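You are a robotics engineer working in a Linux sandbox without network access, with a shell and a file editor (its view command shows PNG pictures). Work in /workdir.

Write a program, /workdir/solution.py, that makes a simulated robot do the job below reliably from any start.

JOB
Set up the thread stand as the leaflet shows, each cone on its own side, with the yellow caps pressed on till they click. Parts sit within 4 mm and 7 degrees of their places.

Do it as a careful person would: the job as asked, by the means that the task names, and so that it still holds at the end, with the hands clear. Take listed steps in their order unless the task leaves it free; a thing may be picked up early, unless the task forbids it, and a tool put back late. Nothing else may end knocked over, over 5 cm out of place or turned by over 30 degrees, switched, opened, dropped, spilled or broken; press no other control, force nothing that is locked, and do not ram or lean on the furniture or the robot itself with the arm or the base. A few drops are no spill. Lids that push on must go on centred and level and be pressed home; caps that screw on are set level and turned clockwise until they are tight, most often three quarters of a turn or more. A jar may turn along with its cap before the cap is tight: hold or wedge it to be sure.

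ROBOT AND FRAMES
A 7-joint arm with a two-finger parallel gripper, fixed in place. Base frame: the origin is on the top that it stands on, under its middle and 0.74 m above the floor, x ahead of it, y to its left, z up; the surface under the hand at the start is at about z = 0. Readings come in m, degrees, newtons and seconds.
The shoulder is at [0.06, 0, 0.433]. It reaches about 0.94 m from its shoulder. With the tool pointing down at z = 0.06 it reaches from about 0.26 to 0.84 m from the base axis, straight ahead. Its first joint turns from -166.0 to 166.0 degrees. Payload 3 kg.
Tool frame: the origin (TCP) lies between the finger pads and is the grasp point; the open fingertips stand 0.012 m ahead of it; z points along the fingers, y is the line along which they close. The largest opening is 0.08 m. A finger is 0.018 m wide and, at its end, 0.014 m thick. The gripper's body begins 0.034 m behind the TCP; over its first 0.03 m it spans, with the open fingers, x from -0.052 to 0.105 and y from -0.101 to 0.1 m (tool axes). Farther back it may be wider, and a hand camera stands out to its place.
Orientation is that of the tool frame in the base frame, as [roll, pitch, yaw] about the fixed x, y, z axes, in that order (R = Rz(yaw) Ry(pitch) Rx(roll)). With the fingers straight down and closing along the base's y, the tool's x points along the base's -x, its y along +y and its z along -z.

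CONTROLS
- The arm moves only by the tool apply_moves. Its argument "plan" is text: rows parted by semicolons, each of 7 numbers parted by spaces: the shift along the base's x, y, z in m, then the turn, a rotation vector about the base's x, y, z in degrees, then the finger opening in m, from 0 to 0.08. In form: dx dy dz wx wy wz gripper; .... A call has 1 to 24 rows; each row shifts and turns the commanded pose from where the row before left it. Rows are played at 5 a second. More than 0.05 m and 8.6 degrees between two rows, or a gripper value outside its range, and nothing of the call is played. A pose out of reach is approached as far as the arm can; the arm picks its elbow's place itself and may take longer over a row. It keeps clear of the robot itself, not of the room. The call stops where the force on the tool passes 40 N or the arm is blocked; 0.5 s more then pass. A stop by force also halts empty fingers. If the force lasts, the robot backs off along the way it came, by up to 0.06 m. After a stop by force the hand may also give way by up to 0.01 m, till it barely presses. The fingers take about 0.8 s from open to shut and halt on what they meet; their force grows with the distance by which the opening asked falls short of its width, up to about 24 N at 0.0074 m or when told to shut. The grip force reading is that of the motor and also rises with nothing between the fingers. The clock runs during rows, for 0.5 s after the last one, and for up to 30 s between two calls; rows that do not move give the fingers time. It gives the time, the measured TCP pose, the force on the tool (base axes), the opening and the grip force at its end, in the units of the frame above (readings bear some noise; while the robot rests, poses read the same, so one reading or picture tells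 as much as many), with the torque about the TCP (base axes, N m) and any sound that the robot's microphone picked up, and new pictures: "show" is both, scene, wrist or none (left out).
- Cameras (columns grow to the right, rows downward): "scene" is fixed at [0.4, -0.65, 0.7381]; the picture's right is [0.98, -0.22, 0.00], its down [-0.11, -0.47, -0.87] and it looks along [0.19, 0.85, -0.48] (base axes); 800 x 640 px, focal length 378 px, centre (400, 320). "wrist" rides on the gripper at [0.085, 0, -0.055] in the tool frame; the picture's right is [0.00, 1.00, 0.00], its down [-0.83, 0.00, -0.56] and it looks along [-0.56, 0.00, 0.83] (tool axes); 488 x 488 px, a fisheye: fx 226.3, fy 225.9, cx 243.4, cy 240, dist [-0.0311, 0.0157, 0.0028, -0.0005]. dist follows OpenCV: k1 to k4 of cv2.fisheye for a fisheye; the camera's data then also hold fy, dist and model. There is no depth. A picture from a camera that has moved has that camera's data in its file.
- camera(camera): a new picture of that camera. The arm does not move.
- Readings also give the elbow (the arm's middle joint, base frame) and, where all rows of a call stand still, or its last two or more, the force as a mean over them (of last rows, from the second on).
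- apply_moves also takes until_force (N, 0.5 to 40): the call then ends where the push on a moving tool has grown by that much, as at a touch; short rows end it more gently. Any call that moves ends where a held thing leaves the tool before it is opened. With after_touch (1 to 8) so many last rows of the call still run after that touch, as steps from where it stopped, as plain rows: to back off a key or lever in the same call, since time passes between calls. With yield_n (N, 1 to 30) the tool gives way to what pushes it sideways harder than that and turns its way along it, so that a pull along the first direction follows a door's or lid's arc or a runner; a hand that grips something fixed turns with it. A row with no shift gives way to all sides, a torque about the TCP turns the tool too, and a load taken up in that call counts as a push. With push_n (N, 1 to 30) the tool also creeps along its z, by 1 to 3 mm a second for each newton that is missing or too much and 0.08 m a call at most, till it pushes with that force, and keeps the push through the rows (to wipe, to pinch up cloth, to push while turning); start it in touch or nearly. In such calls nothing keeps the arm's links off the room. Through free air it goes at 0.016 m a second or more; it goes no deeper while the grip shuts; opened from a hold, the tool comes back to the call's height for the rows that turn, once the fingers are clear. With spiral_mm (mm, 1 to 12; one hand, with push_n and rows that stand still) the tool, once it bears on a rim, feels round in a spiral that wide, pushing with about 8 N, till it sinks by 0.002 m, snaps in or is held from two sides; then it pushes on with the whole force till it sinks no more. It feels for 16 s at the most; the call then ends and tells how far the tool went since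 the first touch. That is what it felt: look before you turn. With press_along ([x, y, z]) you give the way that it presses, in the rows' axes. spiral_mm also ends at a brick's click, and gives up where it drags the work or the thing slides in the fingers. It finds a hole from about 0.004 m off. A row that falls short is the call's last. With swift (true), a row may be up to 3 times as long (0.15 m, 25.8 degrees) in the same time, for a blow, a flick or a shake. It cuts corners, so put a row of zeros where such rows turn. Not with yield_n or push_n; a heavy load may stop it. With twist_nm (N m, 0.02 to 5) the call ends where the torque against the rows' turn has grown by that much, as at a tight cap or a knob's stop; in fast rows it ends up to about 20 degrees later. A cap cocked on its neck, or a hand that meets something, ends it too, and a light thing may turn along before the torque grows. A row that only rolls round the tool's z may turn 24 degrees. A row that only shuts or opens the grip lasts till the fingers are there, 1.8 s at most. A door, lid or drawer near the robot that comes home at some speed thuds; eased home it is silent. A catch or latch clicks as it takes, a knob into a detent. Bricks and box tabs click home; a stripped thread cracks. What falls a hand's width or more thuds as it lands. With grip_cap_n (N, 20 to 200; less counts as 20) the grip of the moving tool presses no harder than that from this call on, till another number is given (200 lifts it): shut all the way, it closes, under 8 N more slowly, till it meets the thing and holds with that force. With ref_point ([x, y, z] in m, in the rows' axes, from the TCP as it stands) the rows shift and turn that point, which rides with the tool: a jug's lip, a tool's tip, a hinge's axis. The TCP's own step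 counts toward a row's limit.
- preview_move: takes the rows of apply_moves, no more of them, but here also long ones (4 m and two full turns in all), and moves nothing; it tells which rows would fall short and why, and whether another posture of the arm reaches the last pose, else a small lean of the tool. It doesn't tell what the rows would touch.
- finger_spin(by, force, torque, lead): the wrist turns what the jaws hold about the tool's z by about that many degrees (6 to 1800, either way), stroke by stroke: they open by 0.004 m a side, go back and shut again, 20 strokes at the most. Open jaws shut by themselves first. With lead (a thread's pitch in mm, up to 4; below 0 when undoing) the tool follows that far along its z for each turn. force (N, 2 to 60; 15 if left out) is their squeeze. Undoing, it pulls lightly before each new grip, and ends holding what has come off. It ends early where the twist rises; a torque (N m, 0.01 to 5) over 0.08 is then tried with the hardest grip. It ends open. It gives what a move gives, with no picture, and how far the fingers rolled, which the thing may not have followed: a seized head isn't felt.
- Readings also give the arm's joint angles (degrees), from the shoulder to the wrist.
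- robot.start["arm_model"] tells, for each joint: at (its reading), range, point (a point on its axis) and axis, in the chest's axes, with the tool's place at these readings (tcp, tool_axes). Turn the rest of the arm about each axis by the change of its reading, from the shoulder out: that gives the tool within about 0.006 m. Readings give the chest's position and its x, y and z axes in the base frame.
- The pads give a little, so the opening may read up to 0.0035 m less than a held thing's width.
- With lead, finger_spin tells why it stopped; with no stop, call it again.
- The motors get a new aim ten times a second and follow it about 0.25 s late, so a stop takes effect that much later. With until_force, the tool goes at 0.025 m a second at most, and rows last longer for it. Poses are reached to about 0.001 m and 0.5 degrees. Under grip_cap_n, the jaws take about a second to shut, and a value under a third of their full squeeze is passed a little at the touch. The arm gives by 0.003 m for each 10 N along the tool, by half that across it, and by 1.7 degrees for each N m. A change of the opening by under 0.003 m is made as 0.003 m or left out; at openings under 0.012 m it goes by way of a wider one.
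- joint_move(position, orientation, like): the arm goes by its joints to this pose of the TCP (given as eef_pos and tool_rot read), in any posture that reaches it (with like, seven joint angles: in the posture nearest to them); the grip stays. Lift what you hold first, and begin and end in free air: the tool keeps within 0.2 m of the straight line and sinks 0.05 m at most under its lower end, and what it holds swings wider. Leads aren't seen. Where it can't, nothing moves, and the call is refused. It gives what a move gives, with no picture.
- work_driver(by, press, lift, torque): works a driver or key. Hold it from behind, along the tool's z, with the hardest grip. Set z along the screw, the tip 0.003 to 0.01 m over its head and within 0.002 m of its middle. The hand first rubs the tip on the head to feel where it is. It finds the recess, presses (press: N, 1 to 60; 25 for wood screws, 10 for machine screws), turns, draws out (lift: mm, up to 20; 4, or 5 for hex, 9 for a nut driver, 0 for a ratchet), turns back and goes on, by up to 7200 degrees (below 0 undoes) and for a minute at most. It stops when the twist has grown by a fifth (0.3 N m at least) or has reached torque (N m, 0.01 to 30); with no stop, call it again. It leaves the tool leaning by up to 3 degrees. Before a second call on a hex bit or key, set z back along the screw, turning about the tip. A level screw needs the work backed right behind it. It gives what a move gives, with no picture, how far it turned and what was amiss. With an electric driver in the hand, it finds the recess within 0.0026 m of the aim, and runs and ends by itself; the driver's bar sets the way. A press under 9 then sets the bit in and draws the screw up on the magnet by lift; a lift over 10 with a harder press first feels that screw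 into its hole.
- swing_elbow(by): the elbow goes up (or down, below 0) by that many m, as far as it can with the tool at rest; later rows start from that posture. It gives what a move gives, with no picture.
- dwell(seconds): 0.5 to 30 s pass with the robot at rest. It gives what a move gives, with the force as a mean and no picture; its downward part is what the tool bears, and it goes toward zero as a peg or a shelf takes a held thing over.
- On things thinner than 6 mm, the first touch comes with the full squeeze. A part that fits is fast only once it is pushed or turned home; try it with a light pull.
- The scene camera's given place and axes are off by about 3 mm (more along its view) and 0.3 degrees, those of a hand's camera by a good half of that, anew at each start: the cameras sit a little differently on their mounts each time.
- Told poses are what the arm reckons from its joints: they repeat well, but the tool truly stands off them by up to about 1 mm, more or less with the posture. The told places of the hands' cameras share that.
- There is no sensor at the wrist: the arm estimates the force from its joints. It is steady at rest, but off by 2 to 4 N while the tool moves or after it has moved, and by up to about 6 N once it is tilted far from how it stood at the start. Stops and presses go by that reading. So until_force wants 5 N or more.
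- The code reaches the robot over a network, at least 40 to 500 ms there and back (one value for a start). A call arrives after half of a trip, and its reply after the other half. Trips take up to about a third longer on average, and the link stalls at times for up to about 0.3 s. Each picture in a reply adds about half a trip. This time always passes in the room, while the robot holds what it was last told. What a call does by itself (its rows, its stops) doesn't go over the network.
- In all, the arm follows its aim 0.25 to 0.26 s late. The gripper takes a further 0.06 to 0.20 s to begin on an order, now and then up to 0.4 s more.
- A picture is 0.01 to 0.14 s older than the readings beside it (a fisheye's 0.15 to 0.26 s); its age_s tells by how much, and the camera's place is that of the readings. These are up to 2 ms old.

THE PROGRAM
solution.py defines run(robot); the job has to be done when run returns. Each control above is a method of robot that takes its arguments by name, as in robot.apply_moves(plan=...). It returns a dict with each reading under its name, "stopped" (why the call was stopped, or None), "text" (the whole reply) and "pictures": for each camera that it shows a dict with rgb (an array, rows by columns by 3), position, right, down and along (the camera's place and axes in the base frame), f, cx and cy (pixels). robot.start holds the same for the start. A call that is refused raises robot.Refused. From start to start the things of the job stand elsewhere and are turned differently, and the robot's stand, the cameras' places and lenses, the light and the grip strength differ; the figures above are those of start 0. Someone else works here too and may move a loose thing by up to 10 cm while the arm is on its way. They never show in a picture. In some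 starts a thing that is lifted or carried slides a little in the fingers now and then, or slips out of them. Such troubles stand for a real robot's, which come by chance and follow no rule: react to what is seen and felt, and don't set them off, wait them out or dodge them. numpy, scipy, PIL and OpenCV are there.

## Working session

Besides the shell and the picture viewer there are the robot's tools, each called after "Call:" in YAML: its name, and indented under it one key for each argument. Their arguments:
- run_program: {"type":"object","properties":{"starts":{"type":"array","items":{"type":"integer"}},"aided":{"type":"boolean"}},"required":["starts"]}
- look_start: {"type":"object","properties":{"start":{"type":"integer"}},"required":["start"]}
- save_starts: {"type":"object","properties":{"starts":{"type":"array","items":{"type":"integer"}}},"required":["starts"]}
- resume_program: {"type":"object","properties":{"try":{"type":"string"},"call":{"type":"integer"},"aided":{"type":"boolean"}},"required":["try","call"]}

Start 0 reads:
t: 0.0
eef_pos: [0.4536, 0.279, 0.3041]
tool_rot: [180.0, 0.0, -180.0]
ft_force: [0.0, 0.0, 0.0]
ft_torque: [0.0, 0.0, 0.0]
grip_width: 0.08
gripper_force: 0.0
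joint angles: [34.2, -0.1, 1.1, 139.5, 0.0, 40.6, 35.3]
elbow: [0.1269, 0.0481, 0.749]
chest position: [-0.0, 0.0002, 0.4331]
chest axes: [[1.0, 0.0, 0.0], [0.0, 1.0, 0.0], [0.0, 0.0, 1.0]]
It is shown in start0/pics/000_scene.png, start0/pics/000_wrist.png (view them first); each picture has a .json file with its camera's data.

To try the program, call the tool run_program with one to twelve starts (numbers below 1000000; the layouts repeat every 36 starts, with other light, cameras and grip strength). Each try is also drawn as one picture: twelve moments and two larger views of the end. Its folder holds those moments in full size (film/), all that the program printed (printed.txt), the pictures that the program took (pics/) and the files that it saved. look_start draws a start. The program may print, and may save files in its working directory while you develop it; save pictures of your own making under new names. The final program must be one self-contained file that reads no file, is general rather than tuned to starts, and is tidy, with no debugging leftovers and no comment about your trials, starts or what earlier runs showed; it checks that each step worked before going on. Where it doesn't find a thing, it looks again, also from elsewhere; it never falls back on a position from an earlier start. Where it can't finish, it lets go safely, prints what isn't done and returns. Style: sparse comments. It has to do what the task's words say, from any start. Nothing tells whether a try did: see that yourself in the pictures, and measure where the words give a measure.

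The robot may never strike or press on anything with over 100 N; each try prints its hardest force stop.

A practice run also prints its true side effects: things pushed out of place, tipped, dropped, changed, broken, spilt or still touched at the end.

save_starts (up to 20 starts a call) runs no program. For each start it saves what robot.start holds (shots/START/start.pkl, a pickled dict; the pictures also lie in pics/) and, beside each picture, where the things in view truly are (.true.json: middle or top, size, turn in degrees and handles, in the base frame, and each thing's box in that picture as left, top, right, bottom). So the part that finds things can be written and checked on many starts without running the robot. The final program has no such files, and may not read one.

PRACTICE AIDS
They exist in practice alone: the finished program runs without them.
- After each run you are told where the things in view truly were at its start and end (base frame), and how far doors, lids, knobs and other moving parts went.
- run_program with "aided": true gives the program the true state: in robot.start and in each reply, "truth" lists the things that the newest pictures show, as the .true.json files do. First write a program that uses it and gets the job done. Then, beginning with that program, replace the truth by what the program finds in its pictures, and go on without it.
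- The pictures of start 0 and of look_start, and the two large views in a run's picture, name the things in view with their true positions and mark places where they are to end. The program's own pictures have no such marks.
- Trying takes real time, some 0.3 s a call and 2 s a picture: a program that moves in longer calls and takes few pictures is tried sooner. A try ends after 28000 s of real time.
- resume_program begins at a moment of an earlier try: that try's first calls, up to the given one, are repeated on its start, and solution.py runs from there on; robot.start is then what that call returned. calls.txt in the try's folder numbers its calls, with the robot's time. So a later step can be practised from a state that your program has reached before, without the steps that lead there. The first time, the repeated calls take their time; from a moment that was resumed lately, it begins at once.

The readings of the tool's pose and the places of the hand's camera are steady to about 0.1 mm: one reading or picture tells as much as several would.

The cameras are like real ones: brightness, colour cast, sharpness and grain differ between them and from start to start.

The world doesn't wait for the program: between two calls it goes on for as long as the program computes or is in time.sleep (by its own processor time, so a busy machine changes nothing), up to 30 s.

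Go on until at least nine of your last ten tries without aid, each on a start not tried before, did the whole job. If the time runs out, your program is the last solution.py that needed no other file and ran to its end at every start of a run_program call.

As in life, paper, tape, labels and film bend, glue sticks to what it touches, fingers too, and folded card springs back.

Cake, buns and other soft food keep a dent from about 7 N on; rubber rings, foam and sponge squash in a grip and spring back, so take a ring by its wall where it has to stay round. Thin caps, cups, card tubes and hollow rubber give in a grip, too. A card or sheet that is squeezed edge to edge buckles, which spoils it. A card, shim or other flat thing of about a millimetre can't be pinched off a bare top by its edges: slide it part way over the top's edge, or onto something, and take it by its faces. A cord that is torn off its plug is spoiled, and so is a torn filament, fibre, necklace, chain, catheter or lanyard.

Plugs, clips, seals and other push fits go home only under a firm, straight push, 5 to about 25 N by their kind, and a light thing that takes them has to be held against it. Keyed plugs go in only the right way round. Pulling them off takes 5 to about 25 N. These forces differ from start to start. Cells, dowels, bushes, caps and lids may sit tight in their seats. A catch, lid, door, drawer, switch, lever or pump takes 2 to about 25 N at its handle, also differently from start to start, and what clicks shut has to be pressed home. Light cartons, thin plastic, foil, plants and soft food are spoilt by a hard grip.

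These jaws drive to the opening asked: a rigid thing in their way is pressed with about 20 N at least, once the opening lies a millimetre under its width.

```bash
cd /workdir; ls -laR . | head -50; cat start0/pics/*.json; nproc; python3 -c "import cv2, scipy, numpy; print(cv2.__version__, scipy.__version__, numpy.__version__)"
```

```text
.:
total 16
drwxr-xr-x  4 agent agent 4096 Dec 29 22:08 .
drwxr-xr-x 22 root  root  4096 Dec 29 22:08 ..
drwxr-xr-x  2 agent agent 4096 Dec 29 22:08 pics
drwxr-xr-x  3 agent agent 4096 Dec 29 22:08 start0

./pics:
total 8
drwxr-xr-x 2 agent agent 4096 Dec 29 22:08 .
drwxr-xr-x 4 agent agent 4096 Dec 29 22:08 ..

./start0:
total 12
drwxr-xr-x 3 agent agent 4096 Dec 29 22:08 .
drwxr-xr-x 4 agent agent 4096 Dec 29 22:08 ..
drwxr-xr-x 2 agent agent 4096 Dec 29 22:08 pics

./start0/pics:
total 1152
drwxr-xr-x 2 agent agent   4096 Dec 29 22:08 .
drwxr-xr-x 3 agent agent   4096 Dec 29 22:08 ..
-rw-r--r-- 1 agent agent    194 Jan  1  1970 000_scene.json
-rw-r--r-- 1 agent agent 839820 Jan  1  1970 000_scene.png
-rw-r--r-- 1 agent agent    272 Jan  1  1970 000_wrist.json
-rw-r--r-- 1 agent agent 316621 Jan  1  1970 000_wrist.png
{"position": [0.4, -0.65, 0.7381], "right": [0.9751, -0.2216, 0.0], "down": [-0.1073, -0.4722, -0.8749], "along": [0.1939, 0.8532, -0.4842], "f": 377.9, "cx": 400.0, "cy": 320.0, "age_s": 0.094}{"position": [0.3694, 0.2798, 0.3587], "right": [-0.0016, 1.0, 0.0002], "down": [0.8266, 0.0011, 0.5628], "along": [0.5628, 0.0011, -0.8266], "f": 226.3, "cx": 243.4, "cy": 240.0, "fy": 225.9, "dist": [-0.0311, 0.0157, 0.0028, -0.0005], "model": "fisheye", "age_s": 0.165}2
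4.12.0 1.16.1 2.3.5
```

View /workdir/start0/pics/000_scene.png

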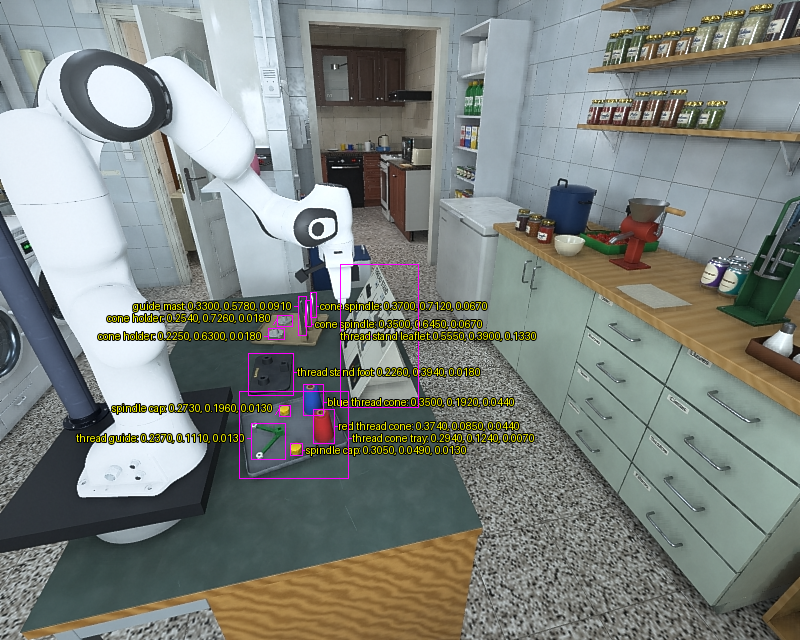

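View /workdir/start0/pics/000_wrist.png

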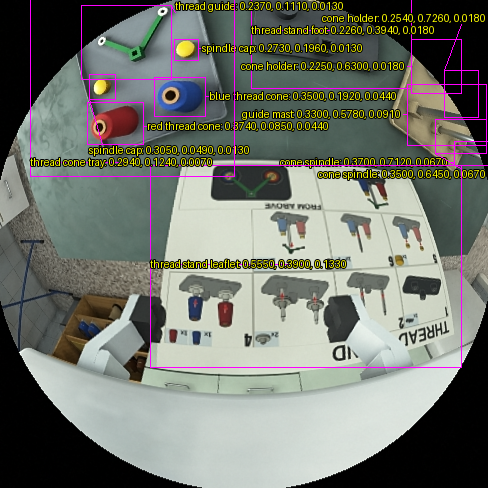

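Call:
save_starts:
  starts: [0,1,2,3,4,5,6,7,8,9,10,11,12,13,14,15,16,17,18,19]

```text
shots/0: start.pkl, pics/000_scene.true.json, pics/000_wrist.true.json
shots/1: start.pkl, pics/000_scene.true.json, pics/000_wrist.true.json
shots/2: start.pkl, pics/000_scene.true.json, pics/000_wrist.true.json
shots/3: start.pkl, pics/000_scene.true.json, pics/000_wrist.true.json
shots/4: start.pkl, pics/000_scene.true.json, pics/000_wrist.true.json
shots/5: start.pkl, pics/000_scene.true.json, pics/000_wrist.true.json
shots/6: start.pkl, pics/000_scene.true.json, pics/000_wrist.true.json
shots/7: start.pkl, pics/000_scene.true.json, pics/000_wrist.true.json
shots/8: start.pkl, pics/000_scene.true.json, pics/000_wrist.true.json
shots/9: start.pkl, pics/000_scene.true.json, pics/000_wrist.true.json
shots/10: start.pkl, pics/000_scene.true.json, pics/000_wrist.true.json
shots/11: start.pkl, pics/000_scene.true.json, pics/000_wrist.true.json
shots/12: start.pkl, pics/000_scene.true.json, pics/000_wrist.true.json
shots/13: start.pkl, pics/000_scene.true.json, pics/000_wrist.true.json
shots/14: start.pkl, pics/000_scene.true.json, pics/000_wrist.true.json
shots/15: start.pkl, pics/000_scene.true.json, pics/000_wrist.true.json
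shots/16: start.pkl, pics/000_scene.true.json, pics/000_wrist.true.json
shots/17: start.pkl, pics/000_scene.true.json, pics/000_wrist.true.json
shots/18: start.pkl, pics/000_scene.true.json, pics/000_wrist.true.json
shots/19: start.pkl, pics/000_scene.true.json, pics/000_wrist.true.json
```

Call:
look_start:
  start: 1

```text
t: 0.0
eef_pos: [0.4691, 0.3057, 0.2901]
tool_rot: [-180.0, 0.0, -180.0]
ft_force: [0.0, 0.0, 0.0]
ft_torque: [0.0, 0.0, 0.0]
grip_width: 0.0801
gripper_force: 0.2
joint angles: [35.7, 5.7, 1.1, 134.5, -0.2, 39.8, 36.9]
elbow: [0.1509, 0.0671, 0.739]
chest position: [0.0002, -0.0002, 0.4331]
chest axes: [[1.0, 0.0004, 0.0], [-0.0004, 1.0, 0.0], [0.0, 0.0, 1.0]]
pictures: runs/002_start1/pics/000_scene.png, runs/002_start1/pics/000_wrist.png
```

```bash
cd /workdir; ls -R shots/0; cat shots/0/pics/000_scene.true.json; echo; cat shots/0/pics/000_wrist.true.json; python3 -c "
import pickle
d=pickle.load(open('shots/0/start.pkl','rb'))
for k,v in d.items():
    if k=='pictures':
        for c,p in v.items(): print(c,{a:(b if a!='rgb' else b.shape) for a,b in p.items()})
    else: print(k,':',v)
"
```

```text
shots/0:
pics
start.pkl

shots/0/pics:
000_scene.json
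000_scene.png
000_scene.true.json
000_wrist.json
000_wrist.png
000_wrist.true.json
{"time_s": 0.0, "things": [{"name": "thread stand foot", "centre": [0.226, 0.394, 0.018], "size": [0.2, 0.12, 0.036], "yaw": -91.0, "tilt": 0, "foot_top_z": [0.0, 0.036], "box": [248, 353, 293, 395]}, {"name": "cone spindle", "centre": [0.37, 0.712, 0.067], "size": [0.012, 0.012, 0.125], "yaw": -107.0, "tilt": 0, "foot_top_z": [0.004, 0.129], "box": [310, 292, 316, 317]}, {"name": "cone holder", "centre": [0.254, 0.726, 0.018], "size": [0.056, 0.056, 0.028], "yaw": -107.0, "tilt": 0, "foot_top_z": [0.004, 0.032], "box": [277, 315, 292, 326]}, {"name": "red thread cone", "centre": [0.374, 0.085, 0.044], "size": [0.052, 0.052, 0.08], "yaw": -78.0, "tilt": 0, "foot_top_z": [0.004, 0.084], "box": [313, 409, 334, 443]}, {"name": "cone spindle", "centre": [0.35, 0.645, 0.067], "size": [0.012, 0.012, 0.125], "yaw": -107.0, "tilt": 0, "foot_top_z": [0.004, 0.129], "box": [305, 300, 311, 326]}, {"name": "cone holder", "centre": [0.225, 0.63, 0.018], "size": [0.056, 0.056, 0.028], "yaw": -107.0, "tilt": 0, "foot_top_z": [0.004, 0.032], "box": [268, 328, 284, 339]}, {"name": "blue thread cone", "centre": [0.35, 0.192, 0.044], "size": [0.052, 0.052, 0.08], "yaw": -78.0, "tilt": 0, "foot_top_z": [0.004, 0.084], "box": [303, 384, 323, 415]}, {"name": "guide mast", "centre": [0.33, 0.578, 0.091], "size": [0.012, 0.012, 0.173], "yaw": -107.0, "tilt": 0, "foot_top_z": [0.004, 0.177], "box": [298, 296, 306, 335]}, {"name": "thread guide", "centre": [0.237, 0.111, 0.013], "size": [0.126, 0.074, 0.017], "yaw": -78.0, "tilt": 0, "foot_top_z": [0.004, 0.021], "box": [251, 423, 285, 459]}, {"name": "spindle cap", "centre": [0.273, 0.196, 0.013], "size": [0.026, 0.026, 0.017], "yaw": -78.0, "tilt": 0, "foot_top_z":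 [0.004, 0.021], "box": [279, 405, 290, 416]}, {"name": "spindle cap", "centre": [0.305, 0.049, 0.013], "size": [0.026, 0.026, 0.017], "yaw": -78.0, "tilt": 0, "foot_top_z": [0.004, 0.021], "box": [290, 443, 302, 455]}, {"name": "thread stand leaflet", "centre": [0.555, 0.39, 0.133], "size": [0.42, 0.193, 0.265], "yaw": -90.0, "tilt": 0, "foot_top_z": [0.0, 0.265], "box": [340, 264, 418, 407]}, {"name": "thread cone tray", "centre": [0.294, 0.124, 0.007], "size": [0.22, 0.24, 0.014], "yaw": -78.0, "tilt": 0, "foot_top_z": [0.0, 0.014], "box": [239, 391, 348, 478]}]}
{"time_s": 0.0, "things": [{"name": "thread stand foot", "centre": [0.226, 0.394, 0.018], "size": [0.2, 0.12, 0.036], "yaw": -91.0, "tilt": 0, "foot_top_z": [0.0, 0.036], "box": [251, -13, 411, 88]}, {"name": "cone spindle", "centre": [0.37, 0.712, 0.067], "size": [0.012, 0.012, 0.125], "yaw": -107.0, "tilt": 0, "foot_top_z": [0.004, 0.129], "box": [454, 141, 490, 165]}, {"name": "cone holder", "centre": [0.254, 0.726, 0.018], "size": [0.056, 0.056, 0.028], "yaw": -107.0, "tilt": 0, "foot_top_z": [0.004, 0.032], "box": [444, 70, 478, 117]}, {"name": "red thread cone", "centre": [0.374, 0.085, 0.044], "size": [0.052, 0.052, 0.08], "yaw": -78.0, "tilt": 0, "foot_top_z": [0.004, 0.084], "box": [87, 102, 143, 144]}, {"name": "cone spindle", "centre": [0.35, 0.645, 0.067], "size": [0.012, 0.012, 0.125], "yaw": -107.0, "tilt": 0, "foot_top_z": [0.004, 0.129], "box": [435, 119, 486, 153]}, {"name": "cone holder", "centre": [0.225, 0.63, 0.018], "size": [0.056, 0.056, 0.028], "yaw": -107.0, "tilt": 0, "foot_top_z": [0.004, 0.032], "box": [411, 39, 461, 93]}, {"name": "blue thread cone", "centre": [0.35, 0.192, 0.044], "size": [0.052, 0.052, 0.08], "yaw": -78.0, "tilt": 0, "foot_top_z": [0.004, 0.084], "box": [154, 77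, 205, 116]}, {"name": "guide mast", "centre": [0.33, 0.578, 0.091], "size": [0.012, 0.012, 0.173], "yaw": -107.0, "tilt": 0, "foot_top_z": [0.004, 0.177], "box": [407, 84, 486, 145]}, {"name": "thread guide", "centre": [0.237, 0.111, 0.013], "size": [0.126, 0.074, 0.017], "yaw": -78.0, "tilt": 0, "foot_top_z": [0.004, 0.021], "box": [81, 5, 171, 79]}, {"name": "spindle cap", "centre": [0.273, 0.196, 0.013], "size": [0.026, 0.026, 0.017], "yaw": -78.0, "tilt": 0, "foot_top_z": [0.004, 0.021], "box": [174, 39, 198, 60]}, {"name": "spindle cap", "centre": [0.305, 0.049, 0.013], "size": [0.026, 0.026, 0.017], "yaw": -78.0, "tilt": 0, "foot_top_z": [0.004, 0.021], "box": [89, 74, 115, 99]}, {"name": "thread stand leaflet", "centre": [0.555, 0.39, 0.133], "size": [0.42, 0.193, 0.265], "yaw": -90.0, "tilt": 0, "foot_top_z": [0.0, 0.265], "box": [150, 165, 461, 367]}, {"name": "thread cone tray", "centre": [0.294, 0.124, 0.007], "size": [0.22, 0.24, 0.014], "yaw": -78.0, "tilt": 0, "foot_top_z": [0.0, 0.014], "box": [30, -14, 234, 176]}]}stopped : None
text : t: 0.0
eef_pos: [0.4536, 0.279, 0.3041]
tool_rot: [180.0, 0.0, -180.0]
ft_force: [0.0, 0.0, 0.0]
ft_torque: [0.0, 0.0, 0.0]
grip_width: 0.08
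gripper_force: 0.0
joint angles: [34.2, -0.1, 1.1, 139.5, 0.0, 40.6, 35.3]
elbow: [0.1269, 0.0481, 0.749]
chest position: [-0.0, 0.0002, 0.4331]
chest axes: [[1.0, 0.0, 0.0], [0.0, 1.0, 0.0], [0.0, 0.0, 1.0]]
t : 0.0
eef_pos : [0.4536, 0.279, 0.3041]
tool_rot : [180.0, 0.0, -180.0]
ft_force : [0.0, 0.0, 0.0]
ft_torque : [0.0, 0.0, 0.0]
grip_width : 0.08
gripper_force : 0.0
joint angles : [34.2, -0.1, 1.1, 139.5, 0.0, 40.6, 35.3]
elbow : [0.1269, 0.0481, 0.749]
chest position : [-0.0, 0.0002, 0.4331]
chest axes : [[1.0, 0.0, 0.0], [0.0, 1.0, 0.0], [0.0, 0.0, 1.0]]
scene {'position': array([ 0.4   , -0.65  ,  0.7381]), 'right': array([ 0.9751, -0.2216,  0.    ]), 'down': array([-0.1073, -0.4722, -0.8749]), 'along': array([ 0.1939,  0.8532, -0.4842]), 'f': 377.9, 'cx': 400.0, 'cy': 320.0, 'age_s': 0.094, 'rgb': (640, 800, 3)}
wrist {'position': array([0.3694, 0.2798, 0.3587]), 'right': array([-1.6e-03,  1.0e+00,  2.0e-04]), 'down': array([0.8266, 0.0011, 0.5628]), 'along': array([ 0.5628,  0.0011, -0.8266]), 'f': 226.3, 'cx': 243.4, 'cy': 240.0, 'fy': 225.9, 'dist': array([-0.0311,  0.0157,  0.0028, -0.0005]), 'model': 'fisheye', 'age_s': 0.165, 'rgb': (488, 488, 3)}
arm_model : {'at': [34.24, -0.06, 1.09, 139.49, 0.01, 40.55, 35.31], 'range': [[-164.0, 164.0], [-99.0, 99.0], [-164.0, 164.0], [6.0, 174.0], [-164.0, 164.0], [-33.0, 179.0], [-209.0, 119.0]], 'point': [[0.06, 0.0, 0.0], [0.06, 0.0, 0.0], [0.0597, -0.0002, 0.316], [0.127, 0.0475, 0.3161], [0.3819, 0.2282, 0.0781], [0.3819, 0.2282, 0.0781], [0.4538, 0.2791, -0.0289]], 'axis': [[0.0, 0.0, 1.0], [-0.5626, 0.8267, 0.0], [-0.0008, -0.0006, 1.0], [-0.5782, 0.8159, 0.0], [0.5307, 0.3761, -0.7596], [-0.5781, 0.8159, 0.0001], [0.0002, 0.0002, -1.0]], 'slides': [False, False, False, False, False, False, False], 'tcp': [0.4538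, 0.2791, -0.1289], 'tool_axes': [[-1.0, -0.0002, -0.0002], [-0.0002, 1.0, 0.0002], [0.0002, 0.0002, -1.0]]}
```

View /workdir/runs/002_start1/pics/000_scene.png

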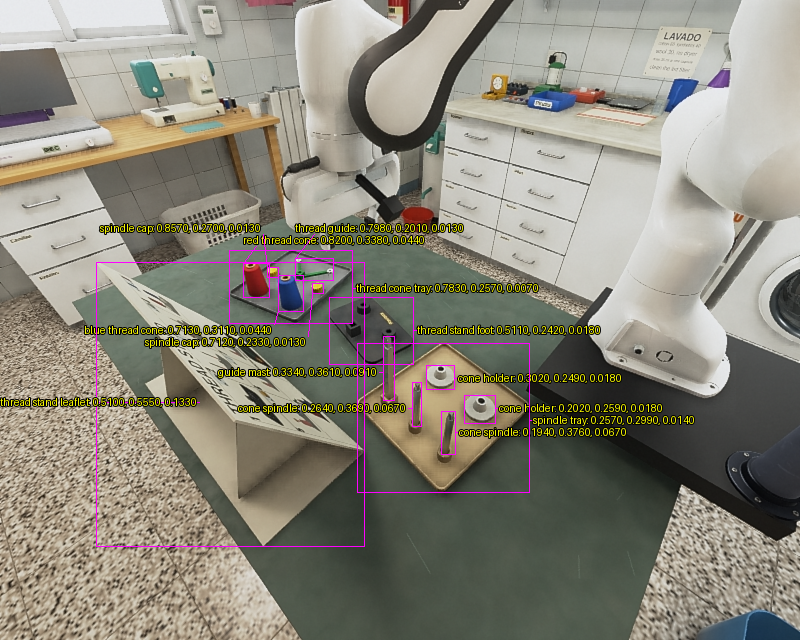

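View /workdir/runs/002_start1/pics/000_wrist.png

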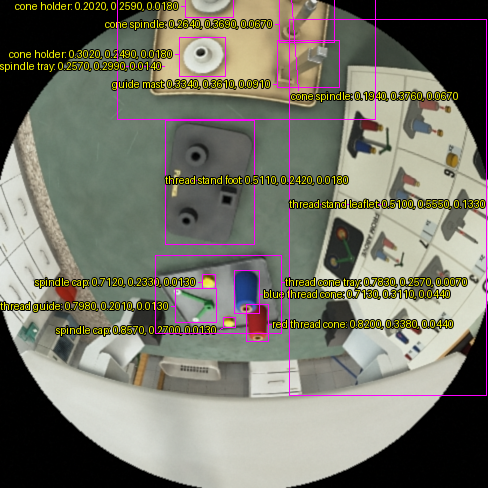

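Call:
save_starts:
  starts: [20,21,22,23,24,25,26,27,28,29,30,31,32,33,34,35]

```text
shots/20: start.pkl, pics/000_scene.true.json, pics/000_wrist.true.json
shots/21: start.pkl, pics/000_scene.true.json, pics/000_wrist.true.json
shots/22: start.pkl, pics/000_scene.true.json, pics/000_wrist.true.json
shots/23: start.pkl, pics/000_scene.true.json, pics/000_wrist.true.json
shots/24: start.pkl, pics/000_scene.true.json, pics/000_wrist.true.json
shots/25: start.pkl, pics/000_scene.true.json, pics/000_wrist.true.json
shots/26: start.pkl, pics/000_scene.true.json, pics/000_wrist.true.json
shots/27: start.pkl, pics/000_scene.true.json, pics/000_wrist.true.json
shots/28: start.pkl, pics/000_scene.true.json, pics/000_wrist.true.json
shots/29: start.pkl, pics/000_scene.true.json, pics/000_wrist.true.json
shots/30: start.pkl, pics/000_scene.true.json, pics/000_wrist.true.json
shots/31: start.pkl, pics/000_scene.true.json, pics/000_wrist.true.json
shots/32: start.pkl, pics/000_scene.true.json, pics/000_wrist.true.json
shots/33: start.pkl, pics/000_scene.true.json, pics/000_wrist.true.json
start 34: the simulator could not run this start; take another
shots/35: start.pkl, pics/000_scene.true.json, pics/000_wrist.true.json
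```

```bash
cd /workdir; mkdir -p tmp; cat > tmp/ov.py <<'E'
import json,pickle,os,numpy as np,cv2
S=[s for s in range(36) if os.path.exists(f'shots/{s}/start.pkl')]
for s in S:
    d=pickle.load(open(f'shots/{s}/start.pkl','rb'))
    T=json.load(open(f'shots/{s}/pics/000_scene.true.json'))['things']
    W=json.load(open(f'shots/{s}/pics/000_wrist.true.json'))['things']
    for w in W:
        if not any(t['name']==w['name'] and t['centre']==w['centre'] for t in T): T.append(w)
    print('==',s,d['eef_pos'],d['tool_rot'],'cam',d['pictures']['scene']['position'],d['pictures']['scene']['f'], d['pictures']['wrist']['f'])
    for t in sorted(T,key=lambda t:t['name']):
        if s<4 or t['name'] in('thread stand foot','thread stand leaflet','thread cone tray','spindle tray'):
            print('   ',t['name'],t['centre'],t['size'],t['yaw'])
E
python3 tmp/ov.py
```

```text
== 0 [0.4536, 0.279, 0.3041] [180.0, 0.0, -180.0] cam [ 0.4    -0.65    0.7381] 377.9 226.3
    blue thread cone [0.35, 0.192, 0.044] [0.052, 0.052, 0.08] -78.0
    cone holder [0.254, 0.726, 0.018] [0.056, 0.056, 0.028] -107.0
    cone holder [0.225, 0.63, 0.018] [0.056, 0.056, 0.028] -107.0
    cone spindle [0.37, 0.712, 0.067] [0.012, 0.012, 0.125] -107.0
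    cone spindle [0.35, 0.645, 0.067] [0.012, 0.012, 0.125] -107.0
    guide mast [0.33, 0.578, 0.091] [0.012, 0.012, 0.173] -107.0
    red thread cone [0.374, 0.085, 0.044] [0.052, 0.052, 0.08] -78.0
    spindle cap [0.273, 0.196, 0.013] [0.026, 0.026, 0.017] -78.0
    spindle cap [0.305, 0.049, 0.013] [0.026, 0.026, 0.017] -78.0
    thread cone tray [0.294, 0.124, 0.007] [0.22, 0.24, 0.014] -78.0
    thread guide [0.237, 0.111, 0.013] [0.126, 0.074, 0.017] -78.0
    thread stand foot [0.226, 0.394, 0.018] [0.2, 0.12, 0.036] -91.0
    thread stand leaflet [0.555, 0.39, 0.133] [0.42, 0.193, 0.265] -90.0
== 1 [0.4691, 0.3057, 0.2901] [-180.0, 0.0, -180.0] cam [0.05  0.65  0.578] 367.4 226.3
    blue thread cone [0.713, 0.311, 0.044] [0.052, 0.052, 0.08] 14.0
    cone holder [0.202, 0.259, 0.018] [0.056, 0.056, 0.028] -6.0
    cone holder [0.302, 0.249, 0.018] [0.056, 0.056, 0.028] -6.0
    cone spindle [0.194, 0.376, 0.067] [0.012, 0.012, 0.125] -6.0
    cone spindle [0.264, 0.369, 0.067] [0.012, 0.012, 0.125] -6.0
    guide mast [0.334, 0.361, 0.091] [0.012, 0.012, 0.173] -6.0
    red thread cone [0.82, 0.338, 0.044] [0.052, 0.052, 0.08] 14.0
    spindle cap [0.712, 0.233, 0.013] [0.026, 0.026, 0.017] 14.0
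    spindle cap [0.857, 0.27, 0.013] [0.026, 0.026, 0.017] 14.0
    spindle tray [0.257, 0.299, 0.014] [0.22, 0.24, 0.028] -6.0
    thread cone tray [0.783, 0.257, 0.007] [0.22, 0.24, 0.014] 14.0
    thread guide [0.798, 0.201, 0.013] [0.126, 0.074, 0.017] 14.0
    thread stand foot [0.511, 0.242, 0.018] [0.2, 0.12, 0.036] -13.0
    thread stand leaflet [0.51, 0.555, 0.133] [0.42, 0.193, 0.265] 0.0
== 2 [0.4374, 0.0324, 0.3309] [179.8, 0.0, 179.6] cam [0.22  0.5   0.578] 268.1 226.3
    blue thread cone [0.609, 0.338, 0.044] [0.052, 0.052, 0.08] -6.0
    cone holder [0.085, 0.267, 0.018] [0.056, 0.056, 0.028] -9.0
    cone holder [0.184, 0.251, 0.018] [0.056, 0.056, 0.028] -9.0
    cone spindle [0.083, 0.383, 0.067] [0.012, 0.012, 0.125] -9.0
    cone spindle [0.152, 0.373, 0.067] [0.012, 0.012, 0.125] -9.0
    guide mast [0.221, 0.362, 0.091] [0.012, 0.012, 0.173] -9.0
    red thread cone [0.718, 0.327, 0.044] [0.052, 0.052, 0.08] -6.0
    spindle cap [0.582, 0.265, 0.013] [0.026, 0.026, 0.017] -6.0
    spindle cap [0.731, 0.25, 0.013] [0.026, 0.026, 0.017] -6.0
    thread guide [0.651, 0.205, 0.013] [0.126, 0.074, 0.017] -6.0
    thread stand foot [0.417, 0.248, 0.018] [0.2, 0.12, 0.036] -1.0
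== 3 [0.3472, 0.4385, 0.342] [-180.0, 0.0, -180.0] cam [ 0.05   -0.5     0.7381] 346.3 226.3
    blue thread cone [0.633, 0.423, 0.044] [0.052, 0.052, 0.08] 31.0
    cone holder [0.325, -0.023, 0.018] [0.056, 0.056, 0.028] 49.0
    cone holder [0.392, 0.052, 0.018] [0.056, 0.056, 0.028] 49.0
    cone spindle [0.226, 0.039, 0.067] [0.012, 0.012, 0.125] 49.0
    cone spindle [0.272, 0.091, 0.067] [0.012, 0.012, 0.125] 49.0
    guide mast [0.319, 0.143, 0.091] [0.012, 0.012, 0.173] 49.0
    red thread cone [0.727, 0.479, 0.044] [0.052, 0.052, 0.08] 31.0
    spindle cap [0.654, 0.348, 0.013] [0.026, 0.026, 0.017] 31.0
    spindle cap [0.783, 0.425, 0.013] [0.026, 0.026, 0.017] 31.0
    thread guide [0.745, 0.341, 0.013] [0.126, 0.074, 0.017] 31.0
    thread stand foot [0.561, 0.169, 0.018] [0.2, 0.12, 0.036] 65.0
    thread stand leaflet [0.313, 0.393, 0.133] [0.42, 0.193, 0.265] 44.0
== 4 [0.1755, -0.3697, 0.2543] [180.0, 0.0, -179.9] cam [ 0.4   -0.5    0.738] 397.2 226.3
    spindle tray [0.288, -0.13, 0.014] [0.22, 0.24, 0.028] -92.0
    thread cone tray [0.268, -0.68, 0.007] [0.22, 0.24, 0.014] -83.0
    thread stand foot [0.258, -0.414, 0.018] [0.2, 0.12, 0.036] -114.0
    thread stand leaflet [0.555, -0.432, 0.133] [0.42, 0.193, 0.265] -88.0
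== 5 [0.4706, 0.1179, 0.2397] [180.0, 0.0, -180.0] cam [0.22  0.5   0.738] 357.6 226.3
    thread cone tray [0.291, 0.126, 0.007] [0.22, 0.24, 0.014] -96.0
    thread stand foot [0.291, 0.388, 0.018] [0.2, 0.12, 0.036] -97.0
    thread stand leaflet [0.555, 0.39, 0.133] [0.42, 0.193, 0.265] -90.0
== 6 [0.4336, 0.2906, 0.2607] [-180.0, 0.0, 180.0] cam [ 0.05   -0.5     0.7381] 392.1 226.3
    spindle tray [0.681, 0.374, 0.014] [0.22, 0.24, 0.028] -146.0
    thread cone tray [0.335, -0.003, 0.007] [0.22, 0.24, 0.014] -134.0
    thread stand foot [0.49, 0.195, 0.018] [0.2, 0.12, 0.036] -120.0
    thread stand leaflet [0.713, -0.004, 0.133] [0.42, 0.193, 0.265] -134.0
== 7 [0.0869, 0.5222, 0.2935] [-180.0, 0.0, -180.0] cam [0.4   0.5   0.578] 334.9 226.3
    spindle tray [0.283, 0.727, 0.014] [0.22, 0.24, 0.028] -94.0
    thread stand foot [0.272, 0.452, 0.018] [0.2, 0.12, 0.036] -78.0
== 8 [0.3057, 0.3054, 0.2662] [180.0, 0.0, -180.0] cam [ 0.4   -0.65   0.578] 341.5 226.3
    spindle tray [0.256, 0.205, 0.014] [0.22, 0.24, 0.028] -1.0
    thread stand foot [0.508, 0.158, 0.018] [0.2, 0.12, 0.036] -3.0
    thread stand leaflet [0.481, 0.459, 0.133] [0.42, 0.193, 0.265] 0.0
== 9 [0.453, 0.1733, 0.2791] [-180.0, 0.0, 180.0] cam [ 0.22  -0.5    0.578] 351.6 226.3
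    spindle tray [0.335, 0.025, 0.014] [0.22, 0.24, 0.028] 46.0
    thread cone tray [0.712, 0.374, 0.007] [0.22, 0.24, 0.014] 42.0
    thread stand foot [0.561, 0.165, 0.018] [0.2, 0.12, 0.036] 67.0
    thread stand leaflet [0.333, 0.409, 0.133] [0.42, 0.193, 0.265] 45.0
== 10 [0.4034, -0.2691, 0.2516] [180.0, 0.0, -180.0] cam [0.05   0.65   0.5781] 381.6 226.3
    thread cone tray [0.311, -0.072, 0.007] [0.22, 0.24, 0.014] -131.0
    thread stand foot [0.457, 0.14, 0.018] [0.2, 0.12, 0.036] -132.0
    thread stand leaflet [0.703, -0.084, 0.133] [0.42, 0.193, 0.265] -134.0
== 11 [0.5556, -0.0702, 0.2407] [180.0, 0.0, 180.0] cam [0.22   0.65   0.5781] 406.3 226.3
    thread cone tray [0.366, -0.03, 0.007] [0.22, 0.24, 0.014] -135.0
    thread stand foot [0.537, 0.157, 0.018] [0.2, 0.12, 0.036] -154.0
    thread stand leaflet [0.739, -0.045, 0.133] [0.42, 0.193, 0.265] -135.0
== 12 [0.2911, 0.3273, 0.2635] [180.0, 0.0, -179.9] cam [ 0.22   -0.5     0.7381] 329.4 226.3
    spindle tray [0.255, 0.212, 0.014] [0.22, 0.24, 0.028] 2.0
    thread stand foot [0.532, 0.145, 0.018] [0.2, 0.12, 0.036] 1.0
    thread stand leaflet [0.51, 0.455, 0.133] [0.42, 0.193, 0.265] 0.0
== 13 [0.2578, -0.3235, 0.3133] [-180.0, 0.0, 179.9] cam [0.4   0.5   0.578] 339.8 226.3
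    thread cone tray [0.227, -0.281, 0.007] [0.22, 0.24, 0.014] 174.0
    thread stand foot [0.493, -0.266, 0.018] [0.2, 0.12, 0.036] -161.0
    thread stand leaflet [0.49, -0.555, 0.133] [0.42, 0.193, 0.265] 180.0
== 14 [0.438, -0.2089, 0.3337] [-180.0, 0.0, -180.0] cam [0.05  0.65  0.578] 400.5 226.3
    thread cone tray [0.368, -0.039, 0.007] [0.22, 0.24, 0.014] -119.0
    thread stand foot [0.552, 0.149, 0.018] [0.2, 0.12, 0.036] -143.0
    thread stand leaflet [0.749, -0.042, 0.133] [0.42, 0.193, 0.265] -136.0
== 15 [0.5469, 0.0604, 0.2653] [180.0, 0.0, -179.9] cam [0.22   0.5    0.7381] 368.6 226.3
    spindle tray [0.327, 0.028, 0.014] [0.22, 0.24, 0.028] 40.0
    thread stand foot [0.538, 0.163, 0.018] [0.2, 0.12, 0.036] 47.0
    thread stand leaflet [0.335, 0.418, 0.133] [0.42, 0.193, 0.265] 45.0
== 16 [0.5114, 0.2265, 0.2469] [-180.0, 0.0, -179.8] cam [ 0.05   -0.5     0.7381] 383.7 226.3
    spindle tray [0.745, 0.321, 0.014] [0.22, 0.24, 0.028] -126.0
    thread cone tray [0.365, -0.056, 0.007] [0.22, 0.24, 0.014] -138.0
    thread stand foot [0.525, 0.163, 0.018] [0.2, 0.12, 0.036] -141.0
    thread stand leaflet [0.739, -0.045, 0.133] [0.42, 0.193, 0.265] -135.0
== 17 [0.3986, -0.283, 0.3015] [180.0, 0.0, 179.9] cam [0.4    0.65   0.5781] 328.9 226.3
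    spindle tray [0.711, -0.268, 0.014] [0.22, 0.24, 0.028] -180.0
    thread cone tray [0.214, -0.278, 0.007] [0.22, 0.24, 0.014] 175.0
    thread stand foot [0.469, -0.283, 0.018] [0.2, 0.12, 0.036] 178.0
    thread stand leaflet [0.49, -0.555, 0.133] [0.42, 0.193, 0.265] 180.0
== 18 [0.2778, 0.3806, 0.2986] [-180.0, 0.0, -180.0] cam [0.4    0.5    0.5781] 304.3 226.3
    thread stand foot [0.504, 0.188, 0.018] [0.2, 0.12, 0.036] -155.0
== 19 [0.5212, -0.0454, 0.2454] [180.0, 0.0, -179.9] cam [0.05   0.5    0.7381] 378.7 226.3
    thread cone tray [0.374, -0.042, 0.007] [0.22, 0.24, 0.014] -148.0
    thread stand foot [0.554, 0.14, 0.018] [0.2, 0.12, 0.036] -129.0
    thread stand leaflet [0.714, -0.075, 0.133] [0.42, 0.193, 0.265] -135.0
== 20 [0.4845, -0.0221, 0.3113] [180.0, 0.0, -180.0] cam [0.22   0.65   0.7381] 390.2 226.3
    spindle tray [0.349, -0.043, 0.014] [0.22, 0.24, 0.028] 36.0
    thread stand foot [0.525, 0.147, 0.018] [0.2, 0.12, 0.036] 36.0
    thread stand leaflet [0.325, 0.332, 0.133] [0.42, 0.193, 0.265] 44.0
== 21 [0.4825, 0.2351, 0.2936] [180.0, 0.1, -179.9] cam [0.4    0.65   0.5781] 268.1 226.3
    spindle tray [0.287, 0.172, 0.014] [0.22, 0.24, 0.028] 99.0
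    thread stand foot [0.302, 0.454, 0.018] [0.2, 0.12, 0.036] 84.0
== 22 [0.5128, 0.2243, 0.2432] [180.0, 0.0, -180.0] cam [0.22  0.5   0.578] 305.7 226.3
    spindle tray [0.279, 0.097, 0.014] [0.22, 0.24, 0.028] 39.0
    thread cone tray [0.639, 0.461, 0.007] [0.22, 0.24, 0.014] 51.0
    thread stand foot [0.469, 0.278, 0.018] [0.2, 0.12, 0.036] 46.0
    thread stand leaflet [0.251, 0.47, 0.133] [0.42, 0.193, 0.265] 45.0
== 23 [0.4173, 0.1513, 0.3465] [180.0, 0.0, 180.0] cam [0.22  0.5   0.578] 346.7 226.3
    spindle tray [0.329, 0.004, 0.014] [0.22, 0.24, 0.028] 37.0
    thread stand foot [0.502, 0.194, 0.018] [0.2, 0.12, 0.036] 50.0
    thread stand leaflet [0.322, 0.399, 0.133] [0.42, 0.193, 0.265] 45.0
== 24 [0.1875, -0.3934, 0.3389] [180.0, 0.0, -180.0] cam [0.4    0.5    0.7381] 310.4 226.3
    thread cone tray [0.22, -0.301, 0.007] [0.22, 0.24, 0.014] 173.0
    thread stand foot [0.461, -0.277, 0.018] [0.2, 0.12, 0.036] -179.0
    thread stand leaflet [0.45, -0.556, 0.133] [0.42, 0.193, 0.265] -179.0
== 25 [0.4279, -0.1535, 0.2908] [180.0, 0.1, 180.0] cam [ 0.4   -0.65   0.738] 364.1 226.3
    spindle tray [0.332, 0.023, 0.014] [0.22, 0.24, 0.028] 44.0
    thread stand foot [0.538, 0.173, 0.018] [0.2, 0.12, 0.036] 57.0
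== 26 [0.4047, 0.1586, 0.3366] [-180.0, 0.0, 180.0] cam [0.05  0.5   0.578] 400.6 226.3
    thread cone tray [0.343, -0.035, 0.007] [0.22, 0.24, 0.014] -126.0
    thread stand foot [0.533, 0.155, 0.018] [0.2, 0.12, 0.036] -129.0
== 27 [0.2865, 0.3854, 0.305] [180.0, 0.0, 180.0] cam [ 0.4   -0.5    0.578] 353.0 226.3
    thread stand foot [0.532, 0.193, 0.018] [0.2, 0.12, 0.036] 47.0
    thread stand leaflet [0.316, 0.401, 0.133] [0.42, 0.193, 0.265] 45.0
== 28 [0.445, 0.2939, 0.3434] [-180.0, 0.0, 180.0] cam [0.05  0.5   0.578] 394.3 226.3
    spindle tray [0.697, 0.358, 0.014] [0.22, 0.24, 0.028] -135.0
    thread stand foot [0.489, 0.234, 0.018] [0.2, 0.12, 0.036] -138.0
== 29 [0.2885, 0.405, 0.2953] [180.0, 0.0, -180.0] cam [ 0.4    -0.5     0.7381] 322.3 226.3
    thread stand foot [0.515, 0.111, 0.018] [0.2, 0.12, 0.036] 48.0
    thread stand leaflet [0.322, 0.329, 0.133] [0.42, 0.193, 0.265] 45.0
== 30 [0.2499, 0.3913, 0.3417] [-180.0, 0.0, 180.0] cam [0.4   0.5   0.578] 276.9 226.3
    spindle tray [0.273, 0.65, 0.014] [0.22, 0.24, 0.028] -85.0
    thread cone tray [0.269, 0.119, 0.007] [0.22, 0.24, 0.014] -92.0
    thread stand foot [0.266, 0.396, 0.018] [0.2, 0.12, 0.036] -99.0
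    thread stand leaflet [0.555, 0.39, 0.133] [0.42, 0.193, 0.265] -90.0
== 31 [0.1392, -0.5186, 0.2562] [-180.0, 0.0, 179.9] cam [ 0.4   -0.5    0.738] 308.4 226.3
    thread cone tray [0.207, -0.272, 0.007] [0.22, 0.24, 0.014] -162.0
    thread stand foot [0.497, -0.269, 0.018] [0.2, 0.12, 0.036] -168.0
    thread stand leaflet [0.466, -0.56, 0.133] [0.42, 0.193, 0.265] -180.0
== 32 [0.3887, 0.3109, 0.2778] [180.0, 0.0, 180.0] cam [ 0.4   -0.65   0.738] 352.8 226.3
    spindle tray [0.662, 0.351, 0.014] [0.22, 0.24, 0.028] -149.0
    thread cone tray [0.307, 0.007, 0.007] [0.22, 0.24, 0.014] -131.0
    thread stand foot [0.47, 0.181, 0.018] [0.2, 0.12, 0.036] -136.0
== 33 [0.2663, 0.3139, 0.334] [179.9, 0.1, 179.9] cam [ 0.4    -0.65    0.7381] 337.2 226.3
    thread cone tray [0.29, 0.127, 0.007] [0.22, 0.24, 0.014] -99.0
    thread stand foot [0.284, 0.396, 0.018] [0.2, 0.12, 0.036] -86.0
    thread stand leaflet [0.555, 0.39, 0.133] [0.42, 0.193, 0.265] -90.0
== 35 [0.4948, -0.0828, 0.344] [180.0, 0.1, -180.0] cam [ 0.22   -0.5     0.7381] 329.6 226.3
    spindle tray [0.665, -0.293, 0.014] [0.22, 0.24, 0.028] 160.0
    thread stand foot [0.393, -0.261, 0.018] [0.2, 0.12, 0.036] -164.0
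```

```bash
cd /workdir; cat > tmp/mont.py <<'E'
import pickle,os,numpy as np,cv2
S=[s for s in range(36) if os.path.exists(f'shots/{s}/start.pkl')]
for cam,sz,n,cols in(('scene',(500,400),12,4),('wrist',(488,488),12,4)):
  for k in range(0,len(S),n):
    ims=[]
    for s in S[k:k+n]:
        d=pickle.load(open(f'shots/{s}/start.pkl','rb'))
        im=cv2.resize(d['pictures'][cam]['rgb'][:,:,::-1],sz,interpolation=cv2.INTER_AREA).copy()
        cv2.putText(im,str(s),(5,25),0,0.9,(0,0,255),2); ims.append(im)
    while len(ims)%cols: ims.append(ims[0]*0)
    cv2.imwrite(f'tmp/m_{cam}_{k//n}.png',np.vstack([np.hstack(ims[i:i+cols]) for i in range(0,len(ims),cols)]))
E
python3 tmp/mont.py
```

```text
(no output)
```

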